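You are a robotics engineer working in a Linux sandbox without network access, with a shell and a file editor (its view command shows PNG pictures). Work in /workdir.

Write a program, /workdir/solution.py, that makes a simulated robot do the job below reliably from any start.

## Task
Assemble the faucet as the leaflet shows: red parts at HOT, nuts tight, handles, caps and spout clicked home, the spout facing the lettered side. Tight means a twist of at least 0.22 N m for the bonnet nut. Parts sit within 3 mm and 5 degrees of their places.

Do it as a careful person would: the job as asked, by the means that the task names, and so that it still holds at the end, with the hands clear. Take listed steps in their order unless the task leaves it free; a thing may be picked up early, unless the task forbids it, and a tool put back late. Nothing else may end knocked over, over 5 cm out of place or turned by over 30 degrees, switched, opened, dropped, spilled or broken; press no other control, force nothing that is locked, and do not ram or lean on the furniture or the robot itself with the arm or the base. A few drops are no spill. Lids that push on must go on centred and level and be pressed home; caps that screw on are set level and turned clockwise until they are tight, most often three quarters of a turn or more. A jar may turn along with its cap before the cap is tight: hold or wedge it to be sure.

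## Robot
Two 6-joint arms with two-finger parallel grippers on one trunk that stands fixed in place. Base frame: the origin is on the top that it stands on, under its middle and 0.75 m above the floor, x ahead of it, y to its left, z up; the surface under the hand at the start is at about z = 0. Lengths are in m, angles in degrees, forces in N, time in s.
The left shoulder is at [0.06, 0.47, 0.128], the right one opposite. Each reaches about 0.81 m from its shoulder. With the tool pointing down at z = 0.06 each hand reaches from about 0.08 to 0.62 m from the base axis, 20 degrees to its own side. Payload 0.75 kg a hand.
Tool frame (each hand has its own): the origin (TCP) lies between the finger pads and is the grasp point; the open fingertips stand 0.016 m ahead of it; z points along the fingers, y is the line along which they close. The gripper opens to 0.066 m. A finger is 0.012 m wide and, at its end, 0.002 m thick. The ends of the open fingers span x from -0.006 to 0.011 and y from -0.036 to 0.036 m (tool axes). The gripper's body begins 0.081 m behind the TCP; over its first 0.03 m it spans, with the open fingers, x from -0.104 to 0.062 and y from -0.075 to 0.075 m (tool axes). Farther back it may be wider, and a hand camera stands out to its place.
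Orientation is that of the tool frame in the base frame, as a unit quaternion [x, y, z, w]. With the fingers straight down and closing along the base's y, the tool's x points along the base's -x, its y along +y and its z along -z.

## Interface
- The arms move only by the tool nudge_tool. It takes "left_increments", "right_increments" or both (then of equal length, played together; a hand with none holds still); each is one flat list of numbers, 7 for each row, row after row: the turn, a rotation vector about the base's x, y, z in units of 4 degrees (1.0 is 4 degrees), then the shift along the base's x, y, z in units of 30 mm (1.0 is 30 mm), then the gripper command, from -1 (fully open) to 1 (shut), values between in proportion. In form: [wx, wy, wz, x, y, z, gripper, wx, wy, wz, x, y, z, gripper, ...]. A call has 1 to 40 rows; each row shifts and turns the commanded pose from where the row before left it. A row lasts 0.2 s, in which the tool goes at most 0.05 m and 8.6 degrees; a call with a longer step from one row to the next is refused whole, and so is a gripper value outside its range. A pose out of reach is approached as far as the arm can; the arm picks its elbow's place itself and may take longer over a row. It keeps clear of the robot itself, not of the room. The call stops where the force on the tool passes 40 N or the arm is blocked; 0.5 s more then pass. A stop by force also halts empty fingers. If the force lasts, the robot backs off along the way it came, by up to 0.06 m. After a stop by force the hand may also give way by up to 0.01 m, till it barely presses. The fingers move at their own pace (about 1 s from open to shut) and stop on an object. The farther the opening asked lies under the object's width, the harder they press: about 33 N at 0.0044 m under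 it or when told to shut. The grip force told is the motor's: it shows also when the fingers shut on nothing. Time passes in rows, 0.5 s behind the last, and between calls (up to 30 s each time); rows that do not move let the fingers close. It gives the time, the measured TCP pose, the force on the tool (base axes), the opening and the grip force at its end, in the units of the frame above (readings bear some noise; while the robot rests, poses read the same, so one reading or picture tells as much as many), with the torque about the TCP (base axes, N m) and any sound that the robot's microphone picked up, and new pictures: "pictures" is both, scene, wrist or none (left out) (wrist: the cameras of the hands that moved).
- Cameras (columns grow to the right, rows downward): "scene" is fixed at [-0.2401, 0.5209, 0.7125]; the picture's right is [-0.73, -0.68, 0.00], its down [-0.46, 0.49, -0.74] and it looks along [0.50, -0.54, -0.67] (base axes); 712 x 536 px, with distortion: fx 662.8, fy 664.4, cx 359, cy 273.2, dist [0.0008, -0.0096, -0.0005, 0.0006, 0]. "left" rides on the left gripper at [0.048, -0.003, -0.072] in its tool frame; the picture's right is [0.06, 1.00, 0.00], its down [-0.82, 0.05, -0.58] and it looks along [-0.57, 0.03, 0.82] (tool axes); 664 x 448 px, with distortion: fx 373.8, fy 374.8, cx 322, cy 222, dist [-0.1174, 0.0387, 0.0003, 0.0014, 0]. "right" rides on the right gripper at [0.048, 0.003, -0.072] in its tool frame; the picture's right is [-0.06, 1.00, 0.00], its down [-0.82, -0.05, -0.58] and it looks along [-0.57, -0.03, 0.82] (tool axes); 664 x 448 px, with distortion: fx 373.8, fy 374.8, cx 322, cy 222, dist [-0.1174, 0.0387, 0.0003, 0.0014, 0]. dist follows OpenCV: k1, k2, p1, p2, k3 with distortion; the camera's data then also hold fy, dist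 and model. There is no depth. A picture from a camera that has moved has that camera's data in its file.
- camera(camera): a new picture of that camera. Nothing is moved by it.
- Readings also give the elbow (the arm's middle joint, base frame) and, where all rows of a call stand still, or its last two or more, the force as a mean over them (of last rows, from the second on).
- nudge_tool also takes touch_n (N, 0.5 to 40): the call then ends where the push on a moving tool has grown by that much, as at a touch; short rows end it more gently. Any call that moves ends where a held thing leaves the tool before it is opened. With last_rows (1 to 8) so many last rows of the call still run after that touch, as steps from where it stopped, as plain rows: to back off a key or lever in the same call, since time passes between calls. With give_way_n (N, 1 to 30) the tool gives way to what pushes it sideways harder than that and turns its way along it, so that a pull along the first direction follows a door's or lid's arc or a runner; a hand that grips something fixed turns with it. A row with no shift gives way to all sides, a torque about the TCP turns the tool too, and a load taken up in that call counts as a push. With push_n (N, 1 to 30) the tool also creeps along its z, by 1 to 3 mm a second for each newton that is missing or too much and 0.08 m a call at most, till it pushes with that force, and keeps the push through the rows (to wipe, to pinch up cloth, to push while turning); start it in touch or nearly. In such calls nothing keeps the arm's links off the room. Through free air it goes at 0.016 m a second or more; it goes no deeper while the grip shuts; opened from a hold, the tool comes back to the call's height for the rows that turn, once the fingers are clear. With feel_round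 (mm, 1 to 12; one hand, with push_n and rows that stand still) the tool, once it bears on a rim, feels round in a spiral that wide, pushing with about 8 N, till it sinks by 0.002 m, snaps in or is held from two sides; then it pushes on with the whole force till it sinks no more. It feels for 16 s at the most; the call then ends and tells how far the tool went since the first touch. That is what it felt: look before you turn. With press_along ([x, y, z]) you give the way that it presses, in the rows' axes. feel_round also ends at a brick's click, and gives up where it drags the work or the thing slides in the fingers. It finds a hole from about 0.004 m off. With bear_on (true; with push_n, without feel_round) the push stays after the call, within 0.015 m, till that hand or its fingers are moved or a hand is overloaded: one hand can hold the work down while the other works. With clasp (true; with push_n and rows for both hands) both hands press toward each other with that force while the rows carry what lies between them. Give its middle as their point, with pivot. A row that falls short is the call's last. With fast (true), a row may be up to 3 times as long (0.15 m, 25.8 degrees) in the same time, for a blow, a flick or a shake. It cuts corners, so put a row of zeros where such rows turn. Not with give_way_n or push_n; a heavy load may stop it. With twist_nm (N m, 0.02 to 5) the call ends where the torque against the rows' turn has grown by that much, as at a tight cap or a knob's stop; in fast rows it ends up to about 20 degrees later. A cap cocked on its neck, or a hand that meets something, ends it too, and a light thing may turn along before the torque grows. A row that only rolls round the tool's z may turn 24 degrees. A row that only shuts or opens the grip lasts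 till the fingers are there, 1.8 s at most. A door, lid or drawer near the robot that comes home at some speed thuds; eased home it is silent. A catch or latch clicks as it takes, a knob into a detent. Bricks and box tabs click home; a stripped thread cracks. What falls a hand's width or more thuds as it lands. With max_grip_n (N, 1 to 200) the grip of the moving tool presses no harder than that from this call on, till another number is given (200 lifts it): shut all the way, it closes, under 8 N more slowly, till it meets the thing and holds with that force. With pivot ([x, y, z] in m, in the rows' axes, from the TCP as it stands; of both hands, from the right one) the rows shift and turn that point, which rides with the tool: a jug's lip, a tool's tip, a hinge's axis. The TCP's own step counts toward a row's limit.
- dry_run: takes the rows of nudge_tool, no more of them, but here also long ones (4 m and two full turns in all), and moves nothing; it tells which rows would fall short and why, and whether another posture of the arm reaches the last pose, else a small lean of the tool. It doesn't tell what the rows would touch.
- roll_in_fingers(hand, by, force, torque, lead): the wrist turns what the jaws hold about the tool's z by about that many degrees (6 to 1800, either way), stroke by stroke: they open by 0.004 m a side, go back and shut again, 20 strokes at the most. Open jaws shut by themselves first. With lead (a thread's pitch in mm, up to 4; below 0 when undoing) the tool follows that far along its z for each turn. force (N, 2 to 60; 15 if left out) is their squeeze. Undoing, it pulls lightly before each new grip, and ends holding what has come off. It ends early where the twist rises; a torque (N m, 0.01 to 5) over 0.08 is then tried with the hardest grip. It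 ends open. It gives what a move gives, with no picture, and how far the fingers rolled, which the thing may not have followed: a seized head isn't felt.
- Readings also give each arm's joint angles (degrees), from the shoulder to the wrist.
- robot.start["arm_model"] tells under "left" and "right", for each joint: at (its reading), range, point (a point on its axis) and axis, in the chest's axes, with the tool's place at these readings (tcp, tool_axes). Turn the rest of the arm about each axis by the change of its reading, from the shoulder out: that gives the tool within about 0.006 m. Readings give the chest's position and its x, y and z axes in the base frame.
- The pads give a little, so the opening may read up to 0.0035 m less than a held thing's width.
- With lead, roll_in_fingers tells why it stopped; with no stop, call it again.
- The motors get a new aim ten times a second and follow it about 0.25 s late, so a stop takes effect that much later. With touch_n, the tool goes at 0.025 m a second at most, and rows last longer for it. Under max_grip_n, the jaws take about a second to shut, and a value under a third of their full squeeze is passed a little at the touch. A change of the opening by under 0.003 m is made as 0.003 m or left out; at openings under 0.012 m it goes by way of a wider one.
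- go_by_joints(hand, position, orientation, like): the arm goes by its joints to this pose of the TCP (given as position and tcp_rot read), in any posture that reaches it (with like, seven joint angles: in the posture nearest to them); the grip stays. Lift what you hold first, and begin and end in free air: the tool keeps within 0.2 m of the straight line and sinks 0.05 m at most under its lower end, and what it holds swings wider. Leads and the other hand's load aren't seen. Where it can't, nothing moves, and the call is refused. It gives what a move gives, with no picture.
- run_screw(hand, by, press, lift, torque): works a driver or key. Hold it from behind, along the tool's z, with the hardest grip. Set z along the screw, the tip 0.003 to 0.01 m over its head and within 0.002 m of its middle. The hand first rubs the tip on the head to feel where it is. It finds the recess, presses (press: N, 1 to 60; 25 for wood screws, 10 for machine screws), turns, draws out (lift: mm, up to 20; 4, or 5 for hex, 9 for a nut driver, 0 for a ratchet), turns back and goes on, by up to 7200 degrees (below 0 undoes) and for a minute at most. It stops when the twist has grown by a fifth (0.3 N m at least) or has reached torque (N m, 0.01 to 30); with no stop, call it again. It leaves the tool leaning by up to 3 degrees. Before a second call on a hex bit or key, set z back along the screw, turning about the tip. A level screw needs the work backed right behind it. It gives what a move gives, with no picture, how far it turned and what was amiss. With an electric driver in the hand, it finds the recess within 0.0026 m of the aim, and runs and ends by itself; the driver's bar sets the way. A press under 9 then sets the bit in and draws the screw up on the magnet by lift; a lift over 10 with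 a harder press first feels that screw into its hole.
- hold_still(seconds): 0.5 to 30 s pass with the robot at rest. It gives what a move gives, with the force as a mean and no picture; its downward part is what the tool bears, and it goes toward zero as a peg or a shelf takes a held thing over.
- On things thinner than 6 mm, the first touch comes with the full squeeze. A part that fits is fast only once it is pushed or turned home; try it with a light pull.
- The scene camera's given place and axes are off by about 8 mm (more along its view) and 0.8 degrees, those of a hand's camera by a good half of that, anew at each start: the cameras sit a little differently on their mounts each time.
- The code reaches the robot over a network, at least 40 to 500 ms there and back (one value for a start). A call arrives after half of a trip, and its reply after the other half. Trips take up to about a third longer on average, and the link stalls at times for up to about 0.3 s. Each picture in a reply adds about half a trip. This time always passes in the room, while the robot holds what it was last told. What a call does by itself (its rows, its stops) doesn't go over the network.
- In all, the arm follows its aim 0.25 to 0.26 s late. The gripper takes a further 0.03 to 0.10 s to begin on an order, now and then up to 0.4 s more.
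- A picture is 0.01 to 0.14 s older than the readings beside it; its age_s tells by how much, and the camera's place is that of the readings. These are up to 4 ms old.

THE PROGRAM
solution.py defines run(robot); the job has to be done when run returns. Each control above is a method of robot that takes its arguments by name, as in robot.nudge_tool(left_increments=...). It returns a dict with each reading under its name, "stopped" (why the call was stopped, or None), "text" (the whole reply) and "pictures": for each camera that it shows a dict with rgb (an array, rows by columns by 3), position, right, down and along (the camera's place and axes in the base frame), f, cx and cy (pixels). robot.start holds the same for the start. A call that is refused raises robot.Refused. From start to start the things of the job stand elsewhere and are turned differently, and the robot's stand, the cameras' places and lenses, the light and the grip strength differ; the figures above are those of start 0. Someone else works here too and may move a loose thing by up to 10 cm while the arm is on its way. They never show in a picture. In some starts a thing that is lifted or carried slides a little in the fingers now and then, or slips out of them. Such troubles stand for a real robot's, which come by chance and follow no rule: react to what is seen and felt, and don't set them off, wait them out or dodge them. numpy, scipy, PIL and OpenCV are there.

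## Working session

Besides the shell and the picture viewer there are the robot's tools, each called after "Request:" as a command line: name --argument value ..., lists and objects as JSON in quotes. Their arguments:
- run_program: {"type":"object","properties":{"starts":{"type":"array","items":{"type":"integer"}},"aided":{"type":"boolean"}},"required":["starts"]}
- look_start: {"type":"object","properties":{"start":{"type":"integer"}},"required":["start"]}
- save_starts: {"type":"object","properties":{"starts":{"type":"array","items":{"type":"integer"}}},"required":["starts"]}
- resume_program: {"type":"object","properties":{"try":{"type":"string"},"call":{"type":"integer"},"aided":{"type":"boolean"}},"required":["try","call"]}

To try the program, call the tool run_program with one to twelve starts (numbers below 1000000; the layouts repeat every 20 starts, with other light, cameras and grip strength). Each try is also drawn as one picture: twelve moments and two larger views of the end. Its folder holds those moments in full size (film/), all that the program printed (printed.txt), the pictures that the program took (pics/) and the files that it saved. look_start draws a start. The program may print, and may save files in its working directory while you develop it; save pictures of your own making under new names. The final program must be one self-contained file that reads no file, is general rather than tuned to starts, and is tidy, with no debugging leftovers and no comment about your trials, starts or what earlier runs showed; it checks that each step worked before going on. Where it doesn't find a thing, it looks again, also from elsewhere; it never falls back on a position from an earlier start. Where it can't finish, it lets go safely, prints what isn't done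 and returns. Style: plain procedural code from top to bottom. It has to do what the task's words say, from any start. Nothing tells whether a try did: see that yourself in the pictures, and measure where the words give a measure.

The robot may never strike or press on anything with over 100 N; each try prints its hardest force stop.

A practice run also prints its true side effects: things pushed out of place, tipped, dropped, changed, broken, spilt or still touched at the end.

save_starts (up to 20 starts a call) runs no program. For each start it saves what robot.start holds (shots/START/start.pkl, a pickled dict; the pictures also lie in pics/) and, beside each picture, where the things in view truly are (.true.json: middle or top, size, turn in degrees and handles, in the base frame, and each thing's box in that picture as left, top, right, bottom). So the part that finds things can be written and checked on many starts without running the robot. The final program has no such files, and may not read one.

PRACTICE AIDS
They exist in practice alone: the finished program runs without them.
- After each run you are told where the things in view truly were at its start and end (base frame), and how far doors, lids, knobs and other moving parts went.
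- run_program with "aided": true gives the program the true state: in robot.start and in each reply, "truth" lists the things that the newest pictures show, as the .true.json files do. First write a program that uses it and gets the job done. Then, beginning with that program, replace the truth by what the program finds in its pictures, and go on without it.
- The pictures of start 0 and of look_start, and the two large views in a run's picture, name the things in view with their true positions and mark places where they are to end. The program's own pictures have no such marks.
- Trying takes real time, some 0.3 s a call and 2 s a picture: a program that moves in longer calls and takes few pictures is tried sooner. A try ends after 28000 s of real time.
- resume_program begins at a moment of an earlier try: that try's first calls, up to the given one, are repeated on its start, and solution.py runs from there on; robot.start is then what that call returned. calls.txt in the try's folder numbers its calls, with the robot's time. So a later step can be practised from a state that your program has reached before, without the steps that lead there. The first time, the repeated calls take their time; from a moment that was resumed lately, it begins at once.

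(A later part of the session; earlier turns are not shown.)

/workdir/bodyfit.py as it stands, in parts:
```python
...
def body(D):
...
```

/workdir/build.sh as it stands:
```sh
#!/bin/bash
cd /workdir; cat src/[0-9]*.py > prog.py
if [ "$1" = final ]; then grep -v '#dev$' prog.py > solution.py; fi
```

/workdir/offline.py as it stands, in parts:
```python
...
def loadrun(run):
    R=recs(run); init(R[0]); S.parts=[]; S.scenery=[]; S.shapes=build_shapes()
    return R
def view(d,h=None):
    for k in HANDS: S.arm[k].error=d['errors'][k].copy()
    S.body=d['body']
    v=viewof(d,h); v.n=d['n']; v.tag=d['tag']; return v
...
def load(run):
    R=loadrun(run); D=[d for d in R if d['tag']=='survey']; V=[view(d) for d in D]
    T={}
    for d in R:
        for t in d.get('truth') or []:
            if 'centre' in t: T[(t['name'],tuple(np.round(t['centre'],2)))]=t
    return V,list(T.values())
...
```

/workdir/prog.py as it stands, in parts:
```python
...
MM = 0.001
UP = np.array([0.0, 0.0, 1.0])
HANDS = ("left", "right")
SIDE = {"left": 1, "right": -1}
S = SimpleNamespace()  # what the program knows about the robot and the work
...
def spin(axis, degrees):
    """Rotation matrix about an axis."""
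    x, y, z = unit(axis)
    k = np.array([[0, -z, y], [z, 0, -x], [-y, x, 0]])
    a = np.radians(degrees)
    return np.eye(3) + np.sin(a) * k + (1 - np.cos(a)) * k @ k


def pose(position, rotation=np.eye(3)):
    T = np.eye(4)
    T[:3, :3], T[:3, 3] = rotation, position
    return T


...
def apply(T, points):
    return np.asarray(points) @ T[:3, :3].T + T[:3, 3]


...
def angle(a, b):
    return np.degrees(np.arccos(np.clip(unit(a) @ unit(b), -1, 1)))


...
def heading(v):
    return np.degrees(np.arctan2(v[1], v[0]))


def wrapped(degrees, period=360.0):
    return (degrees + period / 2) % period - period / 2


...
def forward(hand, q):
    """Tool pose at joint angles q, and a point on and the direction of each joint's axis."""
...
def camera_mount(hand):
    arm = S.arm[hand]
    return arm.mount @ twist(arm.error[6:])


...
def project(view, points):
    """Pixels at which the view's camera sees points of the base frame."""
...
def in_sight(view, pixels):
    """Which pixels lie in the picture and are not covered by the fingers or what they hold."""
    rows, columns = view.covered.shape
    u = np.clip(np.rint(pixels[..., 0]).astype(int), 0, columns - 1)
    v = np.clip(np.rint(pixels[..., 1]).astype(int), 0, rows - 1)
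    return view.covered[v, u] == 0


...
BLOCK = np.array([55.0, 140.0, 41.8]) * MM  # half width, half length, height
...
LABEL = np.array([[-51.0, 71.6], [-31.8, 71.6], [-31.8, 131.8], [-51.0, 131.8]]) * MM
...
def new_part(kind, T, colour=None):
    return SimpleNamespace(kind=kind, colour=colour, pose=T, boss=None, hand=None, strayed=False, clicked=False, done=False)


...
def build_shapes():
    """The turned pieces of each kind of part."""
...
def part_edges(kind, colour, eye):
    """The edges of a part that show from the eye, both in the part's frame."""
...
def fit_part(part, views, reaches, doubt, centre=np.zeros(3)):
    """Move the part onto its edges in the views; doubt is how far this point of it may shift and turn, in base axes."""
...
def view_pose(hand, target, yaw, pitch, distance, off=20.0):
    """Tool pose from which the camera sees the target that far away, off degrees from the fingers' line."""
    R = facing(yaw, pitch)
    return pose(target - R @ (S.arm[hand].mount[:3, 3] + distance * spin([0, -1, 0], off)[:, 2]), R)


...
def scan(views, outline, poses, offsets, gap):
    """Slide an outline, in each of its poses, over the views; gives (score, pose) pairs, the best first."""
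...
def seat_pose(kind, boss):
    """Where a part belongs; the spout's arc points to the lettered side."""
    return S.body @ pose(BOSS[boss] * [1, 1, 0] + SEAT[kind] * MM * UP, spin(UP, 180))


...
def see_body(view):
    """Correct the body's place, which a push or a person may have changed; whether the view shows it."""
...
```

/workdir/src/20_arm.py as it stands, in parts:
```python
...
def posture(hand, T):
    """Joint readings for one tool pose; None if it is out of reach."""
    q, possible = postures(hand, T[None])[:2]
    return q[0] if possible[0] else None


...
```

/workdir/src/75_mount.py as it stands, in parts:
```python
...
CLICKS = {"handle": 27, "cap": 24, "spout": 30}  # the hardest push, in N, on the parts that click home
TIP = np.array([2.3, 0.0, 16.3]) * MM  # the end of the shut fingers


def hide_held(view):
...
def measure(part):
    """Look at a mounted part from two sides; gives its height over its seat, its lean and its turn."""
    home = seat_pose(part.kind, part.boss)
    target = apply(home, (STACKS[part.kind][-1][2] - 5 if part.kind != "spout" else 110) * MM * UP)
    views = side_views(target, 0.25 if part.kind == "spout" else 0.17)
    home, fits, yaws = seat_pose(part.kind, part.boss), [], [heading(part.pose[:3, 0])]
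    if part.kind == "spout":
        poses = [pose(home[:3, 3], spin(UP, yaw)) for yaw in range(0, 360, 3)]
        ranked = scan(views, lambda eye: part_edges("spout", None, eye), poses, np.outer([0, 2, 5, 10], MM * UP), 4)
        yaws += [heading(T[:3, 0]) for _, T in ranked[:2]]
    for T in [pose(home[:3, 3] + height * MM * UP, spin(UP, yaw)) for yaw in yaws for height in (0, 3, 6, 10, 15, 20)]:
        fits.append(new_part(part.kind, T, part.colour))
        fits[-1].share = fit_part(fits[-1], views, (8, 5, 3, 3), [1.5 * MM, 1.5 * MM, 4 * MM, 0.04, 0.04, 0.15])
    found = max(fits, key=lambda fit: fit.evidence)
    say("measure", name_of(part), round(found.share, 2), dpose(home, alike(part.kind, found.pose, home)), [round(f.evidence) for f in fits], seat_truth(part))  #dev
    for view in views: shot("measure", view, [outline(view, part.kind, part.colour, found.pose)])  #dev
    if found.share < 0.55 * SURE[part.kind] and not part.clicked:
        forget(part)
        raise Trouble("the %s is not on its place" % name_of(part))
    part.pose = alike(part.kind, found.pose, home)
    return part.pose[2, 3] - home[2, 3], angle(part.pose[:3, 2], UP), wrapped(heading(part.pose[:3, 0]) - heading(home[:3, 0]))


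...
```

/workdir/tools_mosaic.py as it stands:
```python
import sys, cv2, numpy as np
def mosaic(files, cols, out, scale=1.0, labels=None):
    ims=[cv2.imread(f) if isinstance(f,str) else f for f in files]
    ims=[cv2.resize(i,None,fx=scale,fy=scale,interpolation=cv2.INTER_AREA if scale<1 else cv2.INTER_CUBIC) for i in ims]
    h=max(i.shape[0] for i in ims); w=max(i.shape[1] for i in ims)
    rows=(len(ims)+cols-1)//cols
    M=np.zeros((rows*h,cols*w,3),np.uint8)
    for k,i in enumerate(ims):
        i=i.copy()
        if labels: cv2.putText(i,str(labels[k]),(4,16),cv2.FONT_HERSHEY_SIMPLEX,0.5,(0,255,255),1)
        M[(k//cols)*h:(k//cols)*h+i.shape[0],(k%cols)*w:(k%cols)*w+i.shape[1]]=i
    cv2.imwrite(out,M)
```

View /workdir/tmp/a.png

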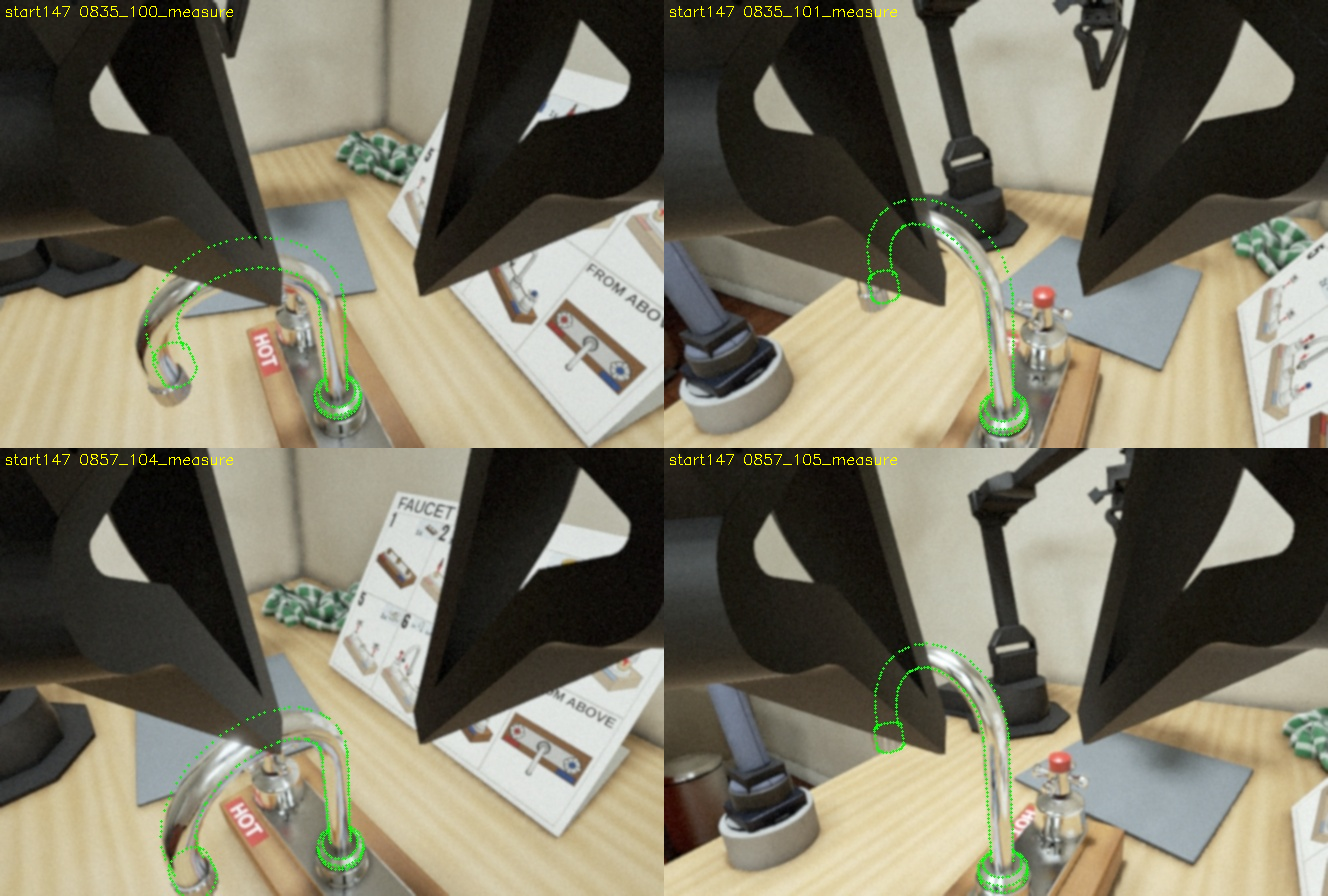

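```bash
cd /workdir && cat src/45_parts.py && grep -n "def fit_part" -A45 src/60_find.py && grep -n "def scan" -A32 src/*.py | cut -d- -f3- && grep -n "def checkpoint" -A22 devrun.py && grep -n "def seat_truth" -A25 devrun.py
```

```text
# ---------------------------------------------------------------- the parts

# A part's frame has its origin in the middle of its foot and z along its axis. Sizes are in mm.
TINT = {"red": (0, -0.95, -0.25), "blue": (0.1, 0, 1), "brass": (0, 0, -1), "chrome": ANY}
KNOB = [(4, 10), (3.7, 17), (6.1, 23.6), (5.9, 25.8), (2.9, 27.8)]
KNOB_HEIGHT = 12.3
SHAPES = {  # turned pieces: material, then (radius, height) from the foot up; a third number marks a crease
    "valve": [("paint", [(8.9, 0), (9.9, 0.9), (9.9, 21.8), (6.7, 21.8), (6.7, 35.8), (5.9, 36.6)]),
              ("brass", [(3.7, 36.6), (3.7, 53.1), (3.1, 53.8)])],
    "nut": [("brass", [(18.7, 0), (18.7, 15.3), (18.2, 16, 1)])],
    "bell": [("chrome", [(24.75, 0), (24.75, 2), (23.75, 3.5), (23.55, 23), (22.45, 26.8), (13.05, 35, 1)])],
    "sleeve": [("chrome", [(21.4, 0), (21.5, 3, 1), (20.2, 4), (20.2, 23, 1), (19.5, 24)])],
    "handle": [("chrome", [(10.6, 0), (10, 6), (10.2, 20.4, 1)]), ("brass", [(4.3, 20.4), (4.55, 25.2), (4, 26)])],
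    "cap": [("paint", [(10.3, 0), (10.2, 10.6), (7.9, 12.4), (4, 13.7)])],
    "spout": [("chrome", [(18, 21.5), (18, 27, 1), (14, 31, 1), (8, 31), (8, 131)])]}
HOLES = {"nut": [(7.3, 16), (14.5, 0)], "bell": [(7.6, 35), (22, 0)], "sleeve": [(14.3, 24), (14.5, 0)],
         "cap": [(5.6, 0)]}  # radius and height of the dark openings
STACKS = {"valve": [(10, 0, 22), (6.7, 22, 37), (4, 37, 54)], "nut": [(19, 0, 16)], "bell": [(24.5, 0, 35)],
          "sleeve": [(21, 0, 24)], "handle": [(28, 0, 18.5), (5, 18.5, 26)], "cap": [(10.5, 0, 14)], "spout": [(18, 0, 31)]}
SPOUT = [50.0, 131.0, 119.0, 8.0]
AERATOR = [(10.5, 103.5), (10.5, 119.5)]


def spout_line():
    bend, top, outlet, _ = SPOUT
    a = np.radians(np.arange(0, 181, 15))
    return np.r_[[[0, 0, 0]], np.c_[bend - bend * np.cos(a), 0 * a, top + bend * np.sin(a)], [[2 * bend, 0, outlet]]] * MM


def new_part(kind, T, colour=None):
    return SimpleNamespace(kind=kind, colour=colour, pose=T, boss=None, hand=None, strayed=False, clicked=False, done=False)


def turned(T, material, profile, ends=True):
    """A solid of revolution about the z of pose T, with sample points on its rims and flanks."""
    rz = np.array([vertex[:2] for vertex in profile], float) * MM
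    along = unit(np.diff(np.r_[[[0, rz[0, 1]]], rz, [[0, rz[-1, 1]]]], axis=0))
    normals = np.c_[along[:, 1], -along[:, 0]]
    rims, flanks = [np.zeros((0, 11))], [np.zeros((0, 5))]
    for i, (r, z) in enumerate(rz):
        (r1, z1), (r2, z2) = normals[i], normals[i + 1]
        if r1 * z2 - z1 * r2 > 0 and ends:
            a = np.linspace(0, 2 * np.pi, int(10 + 1.7 * r / MM), endpoint=False)
            rims.append(np.c_[np.cos(a), np.sin(a), np.tile([r, z, r1, z1, r2, z2, len(profile[i]) > 2, i, 0], (len(a), 1))])
        if i and z - rz[i - 1, 1] > 1.5 * MM:
            count = int(np.ceil(np.linalg.norm(rz[i] - rz[i - 1]) / (3.5 * MM)))
            share = (np.arange(count)[:, None] + 0.5) / count
            flanks.append(np.c_[rz[i - 1] + share * (rz[i] - rz[i - 1]), np.tile(normals[i], (count, 1)), i - 1 + share])
    return SimpleNamespace(pose=T, back=inverse(T), material=material, rz=rz,
                           rims=np.concatenate(rims), flanks=np.concatenate(flanks))


def build_shapes():
    """The turned pieces of each kind of part."""
    shapes = {kind: [turned(np.eye(4), *piece) for piece in pieces] for kind, pieces in SHAPES.items()}
    for yaw in range(0, 360, 90):
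        T = pose(KNOB_HEIGHT * MM * UP, spin(UP, yaw) @ spin([0, 1, 0], 90))
        shapes["handle"].append(turned(T, "chrome", KNOB))
    shapes["spout"].append(turned(pose([2 * SPOUT[0] * MM, 0, 0]), "chrome", AERATOR))
    line = spout_line()[1:]
    for a, b in zip(line, line[1:]):
        profile = [(SPOUT[3], 0), (SPOUT[3], np.linalg.norm(b - a) / MM)]
        shapes["spout"].append(turned(pose(a, swing(UP, b - a)), "chrome", profile, ends=False))
    return shapes


def piece_edges(piece, eye, colour):
    """Outline and creases of a turned piece as seen from the eye, all in the piece's frame."""
    c, s, r, z, r1, z1, r2, z2, crease = piece.rims.T[:9]
    out, up = c * eye[0] + s * eye[1] - r, eye[2] - z
    first, second = r1 * out + z1 * up > 0, r2 * out + z2 * up > 0
    rims = np.c_[r * c, r * s, z, -s, c, 0 * c, (r1 + r2) * c, (r1 + r2) * s, z1 + z2, np.outer(first != second, colour)]
    edges = [rims[(first != second) | (first & (crease > 0))]]
    r, z, nr, nz = piece.flanks.T[:4]
    cosine = (r - nz * (eye[2] - z) / nr) / (np.hypot(eye[0], eye[1]) + 1e-9)
    r, z, nr, nz, cosine = (x[np.abs(cosine) < 0.95] for x in (r, z, nr, nz, cosine))
    for side in (1, -1):
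        a = np.arctan2(eye[1], eye[0]) + side * np.arccos(cosine)
        c, s = np.cos(a), np.sin(a)
        edges.append(np.c_[r * c, r * s, z, -nz * c, -nz * s, nr, nr * c, nr * s, nz, np.tile(colour, (len(r), 1))])
    return np.concatenate(edges)


def part_edges(kind, colour, eye):
    """The edges of a part that show from the eye, both in the part's frame."""
    edges = []
    for piece in S.shapes[kind]:
        tint = TINT[colour if piece.material == "paint" else piece.material]
        edges.append(carried(piece.pose, piece_edges(piece, apply(piece.back, eye), tint)))
    for radius, height in HOLES.get(kind, []):
        if unit(eye - height * MM * UP)[2] * (1 if height else -1) > 0.2:
            edges.append(ring_edge(height * MM * UP, radius * MM, int(10 + 1.7 * radius), (0.8, 0, 0)))
    edges = np.concatenate(edges)
    rays = edges[:, None, :3] + unit(eye - edges[:, :3])[:, None] * (np.geomspace(1.5, 45, 14) * MM)[:, None]
    hidden = np.zeros(len(edges), bool)
    for piece in S.shapes[kind][:6]:
        x, y, z = apply(piece.back, rays).T
        hidden |= (np.hypot(x, y) < np.interp(z, piece.rz[:, 1], piece.rz[:, 0], 0, 0) - 0.3 * MM).any(0)
    return edges[~hidden]


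def match_part(view, part, reach):
    """The part's edges found in the view, with their points in the part's frame."""
    back = inverse(part.pose)
    edges = part_edges(part.kind, part.colour, apply(back, view.camera[:3, 3]))
    match = match_edges(view, carried(part.pose, edges), reach)
    match.points = apply(back, match.points)
    return match


def fit_part(part, views, reaches, doubt, centre=np.zeros(3)):
    """Move the part onto its edges in the views; doubt is how far this point of it may shift and turn, in base axes."""
    start, stiffness = part.pose @ pose(centre), np.asarray(doubt, float) ** -2
    for reach in reaches:
        matches = [match_part(view, part, reach) for view in views]
        for _ in range(3):
            pivot, good = part.pose @ pose(centre), 0
            H, g = np.diag(stiffness), stiffness * difference(start, pivot)
            for view, match in zip(views, matches):
                points = apply(part.pose, match.points)
                r, d, w = misfit(view, match, points, max(0.7, reach / 4))
                J = np.c_[d, np.cross(points - pivot[:3, 3], d)]
                H, g, good = H + 0.3 * J.T * w @ J, g + 0.3 * J.T * w @ r, good + (match.weight * (np.abs(r) < 1)).sum()
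            part.pose = nudged(pivot, -np.linalg.solve(H, g)) @ pose(-centre)
    tried = sum(match.tried for match in matches)
    part.evidence, part.tried = good - 0.35 * tried, tried
    return good / max(tried, 1)
```

```bash
cd /workdir && cat devrun.py | head -150; grep -n "def scan" -A26 src/*.py | cut -d- -f3-
```

```text
"""dev harness: logging wrapper + checkpoints"""
import sys,os,pickle,time,copy,traceback
sys.path.insert(0,'/workdir')
import numpy as np
import prog as P
from prog import *
np.set_printoptions(precision=2,suppress=True,linewidth=170)
class Logged:
    def __init__(s,robot):
        s.robot=robot; s.start=robot.start; s.Refused=robot.Refused; s.n=0; s.truth=robot.start.get('truth'); s.tag=''
        os.makedirs('rec',exist_ok=True); s.f=open('log.pkl','wb'); s.txt=open('dev.txt','w'); s.last=robot.start; s.all={}
        s.rec('start',{},robot.start)
    def say(s,*a):
        print(f'[{s.n} t{s.last.get("t",0):.0f}]',*a,file=s.txt,flush=True)
    def rec(s,name,kw,r):
        d={k:v for k,v in r.items() if k!='pictures'}; d.update(call=name,kw=kw,n=s.n,tag=s.tag)
        if 't' in r: s.last=r
        if r.get('truth'): s.truth=r['truth']
        if r.get('pictures'):
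            extra={}
            if hasattr(S,'arm'): extra=dict(errors={h:a.error.copy() for h,a in S.arm.items()},body=getattr(S,'body',None))
            base=d if 't' in r else dict({k:v for k,v in s.last.items() if k!='pictures'},**d)
            pickle.dump(dict(base,pictures=r['pictures'],**extra),open(f'rec/{s.n:04d}.pkl','wb'))
        pickle.dump(d,s.f); s.f.flush()
        if name!='start' and (r.get('stopped') or r.get('heard')):
            s.say('   >>',name,str(r.get('stopped'))[:90],r.get('heard'))
    def __getattr__(s,name):
        f=getattr(s.robot,name)
        def call(**kw):
            r=f(**kw); s.n+=1; s.rec(name,kw,r); return r
        return call
def checkpoint(name):
    r=S.robot; d={k:v for k,v in vars(S).items() if k not in('robot','reply')}
    if 'calibration' in d: d['calibration']=[]
    pickle.dump(dict(state=d,n=r.n,t=r.last['t'],truth=r.truth),open(f'ck_{name}.pkl','wb')); r.say('CHECKPOINT',name,r.n)
def restore(robot,run,name):
    c=pickle.load(open(f'/workdir/runs/{run}/ck_{name}.pkl','rb')); vars(S).update(c['state']); S.robot=Logged(robot); S.robot.n=c['n']
    S.robot.truth=S.robot.truth or c['truth']
    S.robot.say('restored',run,name,c['t'],robot.start.get('t'))
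    take_readings(robot.start)
    return S.robot
def things(name,r=None):
    return [t for t in (r or S.robot.truth) if t['name']==name]
def calib_str():
    return ' | '.join(f"{h[0]} {np.degrees(a.error[:6]).round(1)} {(a.error[6:9]*1e3).round(1)} {np.degrees(a.error[9:]).round(1)}" for h,a in S.arm.items())+f" body {(S.body[:2,3]*1e3).round(1)} {heading(S.body[:3,0]):.2f}"
def err(hand,T):
    d=difference(T,tool_pose(hand)); return np.r_[d[:3]*1e3,np.degrees(d[3:])].round(2)
def readlog(run):
    out=[]
    with open(f'/workdir/runs/{run}/log.pkl','rb') as f:
        while True:
            try: out.append(pickle.load(f))
            except EOFError: return out
KIND={'hot valve':('valve','red'),'cold valve':('valve','blue'),'bonnet nut':('nut',None),'bell cover':('bell',None),'spout sleeve':('sleeve',None),'cross handle':('handle',None),'hot index cap':('cap','red'),'cold index cap':('cap','blue'),'gooseneck spout':('spout',None)}
def gauge(truth):
    """transform taking true base coords to calibrated coords, from the body"""
    b=things('faucet body',truth)[0]; return S.body@inverse(pose([*b['centre'][:2],0],spin(UP,b['yaw']+90)))
def truth_parts(truth,G=np.eye(4)):
    out=[]
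    for t in truth:
        if t['name'] in KIND and 'size' in t:
            k,c=KIND[t['name']]; c0=np.array(t['centre'])
            if k=='spout':
                R=spin(UP,t['yaw']-90); T=pose(c0-R@[0.0465,0,0.095],R)
            else:
                R=spin(UP,t['yaw'])@spin([0,1,0],t['tilt']); T=pose(c0-R[:,2]*t['size'][2]/2,R)
            p=new_part(k,G@T,c); p.truth=t; p.centre=apply(G,c0); out.append(p)
    return out
def truth_leaflet(truth):
    L=things('faucet leaflet',truth)
    if not L: return [solid(S.body@pose([0.38,0,0.1]),[0.2,0.33,0.17])]
    L=L[0]; F=pose([*L['centre'][:2],0],spin(UP,L['yaw']+90))@pose([-0.0965,0,0],spin([0,1,0],17))
    return [solid(F@pose([0.05,0,0.14]),[0.05,0.21,0.14])]
def ft(hand):
    r=S.reply; return f"F{np.round(r[hand+'_contact_force'],1)} M{np.round(r[hand+'_ft_torque'],2)} w{r[hand+'_grip_width']*1e3:.1f} g{r[hand+'_grip_force']}"
def dpose(A,B):
    d=difference(A,B); return np.r_[d[:3]*1e3,np.degrees(d[3:])].round(2)
def find(kind,colour=None,k=0): return [p for p in S.parts if p.kind==kind and p.colour==colour][k]
def snap(name,v,pts=(),gamma=.8): cv2.imwrite(name+'.png',show(v,pts,gamma=gamma))
def show(v,pts=(),gamma=1):
    im=(255*cv2.cvtColor(v.lab,cv2.COLOR_Lab2BGR).clip(0,1)**gamma).astype(np.uint8)
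    for k,Q in enumerate(pts):
        for u,w in Q:
            if abs(u)<3000 and abs(w)<3000: cv2.circle(im,(int(round(u)),int(round(w))),1,((0,255,0),(255,0,255),(255,255,0))[k%3],-1)
    return im[::-1,::-1].copy()
def outline(v,kind,colour,T): return project(v,apply(T,part_edges(kind,colour,apply(inverse(T),v.camera[:3,3]))[:,:3]))
def held_outline(v,hand):
    a=S.arm[hand]; return outline(v,a.held.kind,a.held.colour,v.tool@a.grip)
def body_outline(v): return project(v,apply(S.body,body_edges(apply(inverse(S.body),v.camera[:3,3]))[:,:3]))
def say(*a): S.robot.say(*a)
def shot(name,v,pts=()):
    os.makedirs('shots',exist_ok=True); cv2.imwrite(f'shots/{S.robot.n:04d}_{len(os.listdir("shots")):03d}_{name}.jpg',show(v,pts,gamma=.8))
def true_of(part,near):
    T=S.robot.truth
    if not T or not things('faucet body',T): return None
    c=[q for q in truth_parts(T,gauge(T)) if (q.kind,q.colour)==(part.kind,part.colour)]
    return min(c,key=lambda q:np.linalg.norm(q.centre-near)) if c else None
def centre_of(kind,T): return apply(T,[0.0465,0,0.095]) if kind=='spout' else apply(T,STACKS[kind][-1][2]/2*MM*UP)
def held_truth(hand,G):
    p=S.arm[hand].held; T=tool_pose(hand)@G; c=centre_of(p.kind,T); q=true_of(p,c)
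    return '' if q is None else f"TRUTH d{((q.centre-c)*1e3).round(1)} tilt {q.truth['tilt']} vs {angle(T[:3,2],UP):.0f}"
def seat_truth(p):
    c=centre_of(p.kind,seat_pose(p.kind,p.boss)); q=true_of(p,c)
    return '' if q is None else f"TRUTH d{((q.centre-c)*1e3).round(1)} tilt {q.truth['tilt']} yaw {q.truth['yaw']-things('faucet body')[0]['yaw']}"
def pose_truth(p):
    c=centre_of(p.kind,p.pose); q=true_of(p,c)
    return '' if q is None else f"TRUTH d{((q.centre-c)*1e3).round(1)} tilt {q.truth['tilt']}"
def where():
    tb=sys.exc_info()[2]; loc=[]
    for fr,_ in traceback.walk_tb(tb): loc.append((fr.f_code.co_name,{k:v for k,v in fr.f_locals.items() if isinstance(v,(str,float,int,np.ndarray)) or k in('part','move')}))
    d={k:v for k,v in vars(S).items() if k not in('robot','reply')}; d['calibration']=[]
    pickle.dump(dict(state=d,n=S.robot.n,t=S.robot.last['t'],truth=S.robot.truth,frames=loc),open(f'ck_tr{S.robot.n}.pkl','wb'))
    return ' < '.join(f.name for f in traceback.extract_tb(sys.exc_info()[2])[::-1][:6])
for _n in 'where pose_truth say shot err ft dpose outline held_outline body_outline checkpoint calib_str held_truth seat_truth'.split(): setattr(P,_n,globals()[_n])
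def guarded(f,*a):
    try: f(*a)
    except Exception: say(traceback.format_exc())
src/60_find.py:19:def scan(views, outline, poses, offsets, gap):
    """Slide an outline, in each of its poses, over the views; gives (score, pose) pairs, the best first."""
    results = []
    for T in poses:
        total, count, size = np.zeros(len(offsets)), np.zeros(len(offsets)), 1
        for view in views:
            edges = carried(T, outline(apply(inverse(T), view.camera[:3, 3])))
            pixels, step = project(view, edges[:, None, :3] + offsets), gap * edge_pixels(view, edges)[1][:, None]
            across, along = (sample(view.lab, pixels + d) - sample(view.lab, pixels - d) for d in (step, step[..., ::-1] * [-1, 1]))
            colour, seen, size = edges[:, None, 9:], in_sight(view, pixels), len(edges)
            strength = np.where(colour.any(2), (across * colour).sum(2), np.linalg.norm(across, axis=2))
            total += (np.clip((strength - np.linalg.norm(along, axis=2)) / 8, 0, 1) * seen).sum(0)
            count += seen.sum(0)
        score = total / (count + 0.3 * size)
        results.append((score.max(), shifted(T, offsets[score.argmax()])))
    return sorted(results, key=lambda result: -result[0])


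def find_outline(views, edges, guess, reach):
    """The pose of a large thing that stands within reach of the guess, and how well it fits."""
    for turn, reach, step, gap in ((24, reach, 0.008, 5), (4, 0.012, 0.002, 2)):
        poses = [guess @ pose([0, 0, 0], spin(UP, yaw)) for yaw in np.linspace(-turn, turn, 13)]
        score, guess = scan(views, lambda eye: edges, poses, square_grid(reach, step), gap)[0]
    return score, guess


def find_scenery(views):
```

```bash
cd /workdir && cat > tmp/t.py <<'E'
import sys,re,os; sys.path.insert(0,'/workdir')
from offline import *
import devrun
class Dummy:
    n=0; truth=None
    def say(s,*a): pass
P.say=lambda *a:None; P.shot=lambda *a:None
S.shapes=build_shapes()
cases=[]
for run in sorted(os.listdir('runs')):
    if not re.match(r'03[789]_',run) or not os.path.exists(f'runs/{run}/ck_step11.pkl'): continue
    for line in open(f'runs/{run}/dev.txt'):
        m=re.match(r'\[(\d+) t\d+\] measure spout (\S+) \[(.*?)\].*TRUTH d\[(.*?)\] tilt (\d+) yaw (\S+)',line)
        if not m: continue
        n=int(m[1]); est=float(m[3].split()[-1]); d=np.array(m[4].split(),float); tilt=int(m[5]); yaw=float(m[6])
        c=pickle.load(open(f'runs/{run}/ck_step11.pkl','rb')); vars(S).update(c['state']); S.robot=Dummy()
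        fs=[f for f in sorted(os.listdir(f'runs/{run}/rec')) if int(f[:4])<=n][-2:]
        D=[pickle.load(open(f'runs/{run}/rec/{f}','rb')) for f in fs]
        V=[view(dict(x)) for x in D]
        for v in V: v.rgb=None
        if not any(see_body(v) for v in V[::-1]): print('nobody',run); continue
        cases.append(dict(run=run,n=n,est=est,d=d,tilt=tilt,yaw=yaw,V=V,body=S.body.copy(),home=seat_pose('spout','middle')))
        print(run,n,est,yaw,tilt,[round(wrapped(heading(cases[-1]['home'][:3,3]-v.camera[:3,3])-heading(S.body[:3,0]))) for v in V],[round(angle(v.camera[:3,3]-apply(cases[-1]['home'],0.11*UP),UP)) for v in V],flush=True)
pickle.dump(cases,open('tmp/spoutcases.pkl','wb'))
E
time python3 - < tmp/t.py
```

```text
038_start120 850 -0.02 1.0 2 [118, -41] [29, 1]
038_start120 877 -0.06 0.0 0 [-125, -56] [40, 30]
038_start121 947 -1.28 0.0 0 [121, 26] [29, 0]
038_start122 986 1.51 2.0 0 [148, 7] [49, 1]
038_start123 1047 -0.13 1.0 0 [94, 124] [1, 1]
038_start124 1067 0.17 0.0 0 [-114, -78] [2, 2]
038_start125 909 -2.57 -2.0 2 [144, -145] [31, 11]
038_start125 931 0.27 1.0 0 [115, -175] [31, 11]
038_start126 832 122.58 120.0 2 [22, 67] [41, 40]
038_start126 864 -1.02 1.0 2 [-130, -85] [50, 30]
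038_start126 885 1.3 1.0 0 [-126, -56] [40, 30]
038_start127 937 2.13 2.0 2 [55, 125] [41, 61]
038_start127 962 -0.72 0.0 0 [55, 125] [40, 60]
038_start128 890 -0.72 0.0 0 [120, -92] [31, 2]
038_start130 968 -1.95 0.0 0 [117, 92] [28, 2]
038_start131 953 0.83 1.0 0 [147, -143] [30, 10]
039_start132 947 -0.63 0.0 0 [121, -78] [30, 0]
039_start133 903 -2.76 -1.0 0 [120, -138] [31, 1]
039_start134 887 -0.98 -1.0 0 [119, -171] [0, 0]
039_start135 838 -1.08 0.0 0 [145, -144] [31, 11]
039_start136 1166 0.11 0.0 0 [147, -141] [31, 11]
039_start137 865 0.31 -1.0 2 [104, -150] [31, 2]
039_start137 887 -0.53 -1.0 0 [56, 125] [31, 31]
039_start138 974 -0.41 0.0 0 [145, 89] [70, 1]
039_start139 837 116.07 118.0 2 [44, 64] [41, 40]
039_start139 864 -1.98 0.0 2 [-129, -86] [51, 31]
039_start139 886 2.05 2.0 0 [-126, -57] [51, 30]
039_start144 854 -1.99 -1.0 0 [-179, 132] [0, 0]
039_start147 835 -4.41 0.0 3 [70, 114] [40, 50]
039_start147 857 1.26 4.0 0 [53, 123] [40, 61]
039_start149 916 0.39 0.0 0 [120, 161] [30, 1]
039_start150 956 0.1 0.0 0 [161, -106] [1, 1]
real	0m2.408s
user	0m2.187s
sys	0m0.449s
```

```bash
cd /workdir && cat > tmp/t.py <<'E'
import sys,re,os; sys.path.insert(0,'/workdir')
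from offline import *
S.shapes=build_shapes()
cases=pickle.load(open('tmp/spoutcases.pkl','rb'))
def meas(c,leans,reaches,doubt,lift=(0,3,6,10,15,20),side=(0,)):
    home,views=c['home'],c['V']; fits=[]
    L=lambda l: spin([0,1,0],l)
    poses = [pose(home[:3, 3], spin(UP, yaw)@L(l)) for yaw in range(0, 360, 3) for l in leans]
    ranked = scan(views, lambda eye: part_edges("spout", None, eye), poses, np.outer([0, 2, 5, 10], MM * UP), 4)
    yaws=[heading(home[:3,0])]+[heading(T[:3, 0]) for _, T in ranked[:2]]
    for T in [pose(home[:3, 3] + height * MM * UP, spin(UP, yaw)@L(l)) for yaw in yaws for height in lift for l in leans]:
        fits.append(new_part('spout', T, None))
        fits[-1].share = fit_part(fits[-1], views, reaches, doubt)
    f=max(fits,key=lambda f:f.evidence)
    return f,wrapped(heading(f.pose[:3,0])-heading(home[:3,0]))
D0=[1.5*MM,1.5*MM,4*MM,.04,.04,.15]; D1=[3*MM,3*MM,4*MM,.04,.04,.15]; D2=[3*MM,3*MM,4*MM,.02,.02,.15];D3=[3*MM,3*MM,4*MM,.01,.01,.15]
E=[]
for c in cases:
    lean=[2.4] if c['tilt'] else [0]
    row=[];sh=[]
    for leans,reaches,doubt,lift in (([0],(8,5,3,3),D0,(0,3,6)),(lean,(8,5,3,3),D0,(0,3,6)),(lean,(14,9,6,4,3,3),D1,(-4,0,4)),(lean,(14,9,6,4,3,3),D2,(-4,0,4)),(lean,(14,9,6,4,3,3),D3,(-4,0,4))):
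        f,t=meas(c,leans,reaches,doubt,lift); row.append(t-c['yaw']); sh.append(f.share)
    E.append(row); print(c['run'],c['n'],c['tilt'],c['yaw'],np.round(row,1),np.round(sh,2),flush=True)
E=np.array(E); print(E.mean(0),E.std(0),np.abs(E).max(0))
E
time python3 - < tmp/t.py
```

```text
038_start120 850 2 1.0 [-0.9 -1.1 -0.9 -1.  -0.9] [0.49 0.57 0.56 0.56 0.58]
038_start120 877 0 0.0 [-0.1 -0.1 -0.1 -0.  -0.1] [0.72 0.72 0.72 0.72 0.72]
038_start121 947 0 0.0 [-1.3 -1.3 -1.3 -1.3 -1.3] [0.69 0.69 0.68 0.69 0.69]
038_start122 986 0 2.0 [-0.5 -0.5 -0.4 -0.4 -0.4] [0.66 0.66 0.65 0.65 0.65]
038_start123 1047 0 1.0 [-1.2 -1.2 -1.2 -1.2 -1.3] [0.62 0.62 0.62 0.63 0.6 ]
038_start124 1067 0 0.0 [0.2 0.2 0.1 0.2 0.2] [0.61 0.61 0.52 0.54 0.52]
038_start125 909 2 -2.0 [ 0.3 -0.6 -0.5 -0.5 -0.5] [0.7  0.71 0.71 0.71 0.71]
038_start125 931 0 1.0 [-0.7 -0.7 -0.7 -0.7 -0.7] [0.69 0.69 0.68 0.69 0.68]
038_start126 832 2 120.0 [-3.3 -0.1 -0.1 -0.1  0.6] [0.48 0.68 0.68 0.68 0.7 ]
038_start126 864 2 1.0 [-2.1  0.  -0.  -0.  -0.1] [0.55 0.74 0.75 0.75 0.75]
038_start126 885 0 1.0 [0.3 0.3 0.5 0.4 0.4] [0.66 0.66 0.67 0.67 0.68]
038_start127 937 2 2.0 [ 0.3 -0.6 -0.6 -0.3 -0.6] [0.51 0.7  0.71 0.71 0.7 ]
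038_start127 962 0 0.0 [-1.8 -1.8 -0.7 -0.8 -0.8] [0.62 0.62 0.64 0.64 0.65]
038_start128 890 0 0.0 [-1.1 -1.1 -1.  -1.  -0.8] [0.66 0.66 0.66 0.66 0.66]
038_start130 968 0 0.0 [-1.9 -1.9 -1.9 -1.8 -1.9] [0.58 0.58 0.58 0.58 0.58]
038_start131 953 0 1.0 [0.1 0.1 0.3 0.3 0.3] [0.71 0.71 0.7  0.7  0.7 ]
039_start132 947 0 0.0 [-0.5 -0.5 -0.5 -0.3 -0.2] [0.66 0.66 0.66 0.67 0.67]
039_start133 903 0 -1.0 [0.1 0.1 0.  0.  0. ] [0.65 0.65 0.65 0.65 0.66]
039_start134 887 0 -1.0 [0.  0.  0.1 0.2 0.2] [0.51 0.51 0.48 0.46 0.47]
039_start135 838 0 0.0 [-1.  -1.  -0.9 -0.9 -1. ] [0.69 0.69 0.69 0.69 0.7 ]
039_start136 1166 0 0.0 [0.1 0.1 0.4 0.3 0.2] [0.69 0.69 0.68 0.69 0.68]
039_start137 865 2 -1.0 [1.4 1.  1.  1.  1. ] [0.59 0.65 0.63 0.64 0.66]
039_start137 887 0 -1.0 [0.4 0.4 0.6 0.6 0.6] [0.68 0.68 0.67 0.66 0.67]
039_start138 974 0 0.0 [-0.4 -0.4 -0.5 -0.4 -0.4] [0.48 0.48 0.47 0.49 0.47]
039_start139 837 2 118.0 [6.5 0.6 0.5 0.5 0.6] [0.49 0.67 0.68 0.68 0.68]
039_start139 864 2 0.0 [-2.   0.2  0.2  0.2  0.2] [0.58 0.74 0.74 0.75 0.75]
039_start139 886 0 2.0 [ 0.1  0.1  0.1  0.1 -0. ] [0.72 0.72 0.72 0.72 0.72]
039_start144 854 0 -1.0 [-0.9 -0.9 -0.8 -0.9 -1. ] [0.57 0.57 0.47 0.48 0.53]
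039_start147 835 3 0.0 [ 0.4 -0.7 -0.7 -0.7 -0.7] [0.44 0.66 0.66 0.67 0.68]
039_start147 857 0 4.0 [-0.9 -0.9 -1.1 -1.  -1. ] [0.56 0.56 0.61 0.61 0.6 ]
039_start149 916 0 0.0 [0.4 0.4 0.5 0.5 0.5] [0.6  0.6  0.59 0.6  0.61]
039_start150 956 0 0.0 [0.1 0.1 0.2 0.2 0.2] [0.53 0.53 0.49 0.5  0.5 ]
[-0.31 -0.37 -0.29 -0.27 -0.27] [1.55 0.68 0.65 0.65 0.66] [6.5  1.89 1.85 1.83 1.89]
real	3m4.178s
user	3m3.668s
sys	0m0.672s
```

```bash
cd /workdir && python3 - <<'E'
import re
p='src/75_mount.py'; s=open(p).read()
s=s.replace('''TIP = np.array([2.3, 0.0, 16.3]) * MM  # the end of the shut fingers
''','''TIP = np.array([2.3, 0.0, 16.3]) * MM  # the end of the shut fingers
DROOP = 2.4  # degrees by which a spout leans towards its outlet until it has clicked
''')
s=s.replace('''    if part.kind == "spout":
        poses = [pose(home[:3, 3], spin(UP, yaw)) for yaw in range(0, 360, 3)]
''','''    droop = spin([0, 1, 0], DROOP * (part.kind == "spout" and not part.clicked))
    if part.kind == "spout":
        poses = [pose(home[:3, 3], spin(UP, yaw) @ droop) for yaw in range(0, 360, 3)]
''')
s=s.replace('''    for T in [pose(home[:3, 3] + height * MM * UP, spin(UP, yaw)) for yaw in yaws for height in (0, 3, 6, 10, 15, 20)]:''','''    for T in [pose(home[:3, 3] + height * MM * UP, spin(UP, yaw) @ droop) for yaw in yaws for height in (0, 3, 6, 10, 15, 20)]:''')
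open(p,'w').write(s)
E
./build.sh; cat > tmp/t.py <<'E'
import sys,re,os,json; sys.path.insert(0,'/workdir')
from offline import *
B=[]
for f in sorted(glob.glob('shots/*/pics/*scene.true.json')):
    d=json.load(open(f)); d=d if isinstance(d,list) else d.get('things',d)
    for t in d:
        if isinstance(t,dict) and t.get('name')=='faucet body': B.append([*t['centre'][:2],t['yaw']+90])
B=np.array(B); print(len(B),B.min(0),B.max(0)); print(np.unique(B.round(2),axis=0))
R=loadrun('039_start135'); v=view(R[2],'left')
for h in HANDS: S.arm[h].error[:]=0
for x,y in ((0.25,0.07),(0.21,0.07),(0.18,0.07),(0.21,0.0),(0.18,0.0),(0.18,0.15),(0.21,0.15)):
    print(x,y,[(p,posture('left',view_pose('left',np.array([x,y,.04]),0,p,0.29,14)) is not None) for p in (-20,-10,0,10,20)])
E
python3 - < tmp/t.py; grep -n "def facing" -A6 src/*.py; grep -n "def posture" -A22 src/20_arm.py; grep -n "def in_sight" -A8 src/*.py;  grep -n "def make_view" -A22 src/*.py
```

```text
20 [ 0.26 -0.12 -6.  ] [0.32 0.04 6.  ]
[[ 0.26 -0.12  0.  ]
 [ 0.26 -0.02  0.  ]
 [ 0.28 -0.11 -6.  ]
 [ 0.28 -0.11 -3.  ]
 [ 0.31 -0.12  0.  ]
 [ 0.31 -0.07  0.  ]
 [ 0.31  0.03  0.  ]
 [ 0.32 -0.07  6.  ]
 [ 0.32  0.04  1.  ]]
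0.25 0.07 [(-20, True), (-10, True), (0, True), (10, False), (20, False)]
0.21 0.07 [(-20, True), (-10, True), (0, True), (10, False), (20, False)]
0.18 0.07 [(-20, True), (-10, True), (0, False), (10, False), (20, False)]
0.21 0.0 [(-20, False), (-10, False), (0, True), (10, False), (20, False)]
0.18 0.0 [(-20, False), (-10, True), (0, False), (10, False), (20, False)]
0.18 0.15 [(-20, True), (-10, True), (0, True), (10, False), (20, False)]
0.21 0.15 [(-20, True), (-10, True), (0, True), (10, False), (20, False)]
src/10_geom.py:97:def facing(yaw, pitch=0.0):
src/10_geom.py-98-    """Tool pointing down with its camera looking along yaw; pitch raises the fingers that way."""
src/10_geom.py-99-    return spin(UP, yaw) @ spin([0, 1, 0], 180.0 - pitch)
src/10_geom.py-100-
src/10_geom.py-101-
77:def postures(hand, poses):
78-    """For a stack of tool poses: joint readings with the elbow up, which of them the arm can take, elbows and wrists."""
79-    arm = S.arm[hand]
80-    shoulder, sense = arm.points[1], arm.axes[0, 2]
81-    upper, fore, tool = np.linalg.norm(np.diff([shoulder, arm.points[2], arm.points[4], arm.tool[:3, 3]], axis=0), axis=1)
82-    wrist = poses[:, :3, 3] - tool * poses[:, :3, 2]
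83-    x, y, z = (wrist - shoulder).T
84-    bearing, slope, span = np.arctan2(y, x), np.arctan2(np.hypot(x, y), z), np.sqrt(x * x + y * y + z * z)
85-    first = slope - np.arccos(np.clip((upper ** 2 + span ** 2 - fore ** 2) / (2 * upper * span), -1, 1))
86-    second = slope + np.arccos(np.clip((fore ** 2 + span ** 2 - upper ** 2) / (2 * fore * span), -1, 1))
87-    elbow = shoulder + upper * np.c_[np.sin(first) * np.cos(bearing), np.sin(first) * np.sin(bearing), np.cos(first)]
88-    M = Rotation.from_euler("ZY", np.c_[bearing, second]).as_matrix().transpose(0, 2, 1) @ poses[:, :3, :3]
89-    q = np.c_[sense * bearing, first - CRANK, second - first + CRANK, sense * np.arctan2(M[:, 1, 2], M[:, 0, 2]),
90-              np.arccos(np.clip(M[:, 2, 2], -1, 1)), sense * np.arctan2(M[:, 2, 1], -M[:, 2, 0])] - arm.error[:6]
91-    return q, (span < 0.598) & (q > LIMITS[:, 0]).all(1) & (q < LIMITS[:, 1]).all(1), elbow, wrist
92-
93-
94:def posture(hand, T):
95-    """Joint readings for one tool pose; None if it is out of reach."""
96-    q, possible = postures(hand, T[None])[:2]
97-    return q[0] if possible[0] else None
98-
99-
100-def take_readings(reply):
101-    """Refine each arm's rounded joint angles with its finer position reading."""
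102-    S.reply = reply
103-    for hand, arm in S.arm.items():
104-        q = np.radians(reply[hand + "_joint angles"])[JOINTS]
105-        T = pose(reply[hand + "_position"], Rotation.from_quat(reply[hand + "_tcp_rot"]).as_matrix())
106-        F, points, axes = forward(hand, q)
107-        J, weight = jacobian(F, points, axes), np.array([30.0, 30.0, 30.0, 0.7, 0.7, 0.7])
108-        arm.q = q + np.linalg.solve(J.T * weight @ J + np.eye(6), J.T * weight @ difference(F, T))
109-        arm.width = reply[hand + "_grip_width"]
110-
111-
112-def leads(hand, q):
113-    """How far each joint's command must lead it to bear the arm's weight, and how much more to overcome friction."""
114-    T, joints, axes = forward(hand, q)
115-    lever = (np.cross(UP, apply(T, -0.12 * UP) - joints) * axes).sum(1)
116-    return SAG * lever, DRAG[0] + DRAG[1] * np.abs(lever)
src/30_see.py:34:def in_sight(view, pixels):
src/30_see.py-35-    """Which pixels lie in the picture and are not covered by the fingers or what they hold."""
src/30_see.py-36-    rows, columns = view.covered.shape
src/30_see.py-37-    u = np.clip(np.rint(pixels[..., 0]).astype(int), 0, columns - 1)
src/30_see.py-38-    v = np.clip(np.rint(pixels[..., 1]).astype(int), 0, rows - 1)
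src/30_see.py-39-    return view.covered[v, u] == 0
src/30_see.py-40-
src/30_see.py-41-
src/30_see.py-42-def place_camera(view):
src/30_see.py:68:def make_view(hand, picture):
src/30_see.py-69-    arm = S.arm[hand]
src/30_see.py-70-    return place_camera(plain_view(picture, hand=hand, q=arm.q.copy(), width=arm.width))
src/30_see.py-71-
src/30_see.py-72-
src/30_see.py-73-def look(hand):
src/30_see.py-74-    """A new picture from a hand's camera, taken at rest."""
src/30_see.py-75-    reply = stay(hand, pictures="wrist")
src/30_see.py-76-    pictures = reply["pictures"] if hand in reply["pictures"] else S.robot.camera(camera=hand)["pictures"]
src/30_see.py-77-    return make_view(hand, pictures[hand])
src/30_see.py-78-
src/30_see.py-79-
src/30_see.py-80-def line_edge(a, b, count, outward, colour):
src/30_see.py-81-    """Rows of [point, tangent, outward direction, change of Lab colour going outward] along a line."""
src/30_see.py-82-    a, b = np.array(a, float), np.array(b, float)
src/30_see.py-83-    points = a + ((np.arange(count) + 0.5) / count)[:, None] * (b - a)
src/30_see.py-84-    return np.c_[points, np.tile([*unit(b - a), *outward, *colour], (count, 1))]
src/30_see.py-85-
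src/30_see.py-86-
src/30_see.py-87-def ring_edge(centre, radius, count, colour):
src/30_see.py-88-    """The same round a level circle."""
src/30_see.py-89-    a = np.arange(count) * 2 * np.pi / count
src/30_see.py-90-    out = np.c_[np.cos(a), np.sin(a), 0 * a]
```

```bash
cd /workdir && cat > tmp/t.py <<'E'
import sys,re,os,json; sys.path.insert(0,'/workdir')
from offline import *
R=loadrun('039_start135')
rng=np.random.default_rng(0)
N=600
bodies=[pose([rng.uniform(.23,.35),rng.uniform(-.15,.1),0],spin(UP,rng.uniform(-8,8))) for _ in range(N)]
errs=[np.r_[np.radians(rng.normal(0,[1,.7,.7,3,2.5,2])),np.zeros(6)] for _ in range(N)]
cands=[(x,y,p) for x in (.17,.19,.21,.23,.25,.28,.33) for y in (-.02,.03,.07,.12,.2) for p in (-15,-10,0)]
V={}
for d in R[1:]:
    h=[k for k in d['pictures'] if k!='scene'][0]
    if h not in V: V[h]=view(d,h)
    if len(V)==2: break
for h in HANDS:
    v=V[h]; seen={}
    for c in cands:
        S.arm[h].error[:]=0
        T=view_pose(h,np.array([c[0],c[1]*SIDE[h],.04]),0,c[2],0.29,14); q=posture(h,T)
        if q is None: continue
        ok=[]
        for B,e in zip(bodies,errs):
            S.arm[h].error[:]=e; v.camera=forward(h,q+e[:6])[0]@camera_mount(h)
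            good=False
            for side in (1,-1):
                px=project(v,apply(B,np.c_[LABEL*[1,side],[BLOCK[2]]*4]))
                good|=bool(in_sight(v,px).all() and (px>8).all() and (px<[656,440]).all())
            ok.append(good)
        seen[c]=np.array(ok)
    V[h].seen=seen
    left=np.ones(N,bool)
    for _ in range(5):
        c=max(seen,key=lambda c:(seen[c]&left).sum()+.01*seen[c].sum()); left&=~seen[c]; print(h,c,seen[c].mean().round(2),left.mean().round(3))
    print({c:seen[c].mean().round(2) for c in [(.25,.07,0),(.21,.07,0),(.21,.03,0),(.21,.07,-10),(.19,.03,-10),(.23,.07,0),(.23,.03,0)] if c in seen})
E
python3 - < tmp/t.py
```

```text
left (0.21, -0.02, 0) 0.91 0.088
left (0.17, 0.07, -10) 0.73 0.002
left (0.17, 0.03, -10) 0.79 0.0
left (0.21, -0.02, 0) 0.91 0.0
left (0.21, -0.02, 0) 0.91 0.0
{(0.25, 0.07, 0): np.float64(0.75), (0.21, 0.07, 0): np.float64(0.82), (0.21, 0.03, 0): np.float64(0.87), (0.21, 0.07, -10): np.float64(0.8), (0.19, 0.03, -10): np.float64(0.82), (0.23, 0.07, 0): np.float64(0.83), (0.23, 0.03, 0): np.float64(0.86)}
right (0.21, -0.02, 0) 0.91 0.092
right (0.17, 0.07, -10) 0.82 0.0
right (0.21, -0.02, 0) 0.91 0.0
right (0.21, -0.02, 0) 0.91 0.0
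right (0.21, -0.02, 0) 0.91 0.0
{(0.25, 0.07, 0): np.float64(0.78), (0.21, 0.07, 0): np.float64(0.87), (0.21, 0.03, 0): np.float64(0.88), (0.21, 0.07, -10): np.float64(0.84), (0.19, 0.03, -10): np.float64(0.83), (0.23, 0.07, 0): np.float64(0.86), (0.23, 0.03, 0): np.float64(0.87)}
```

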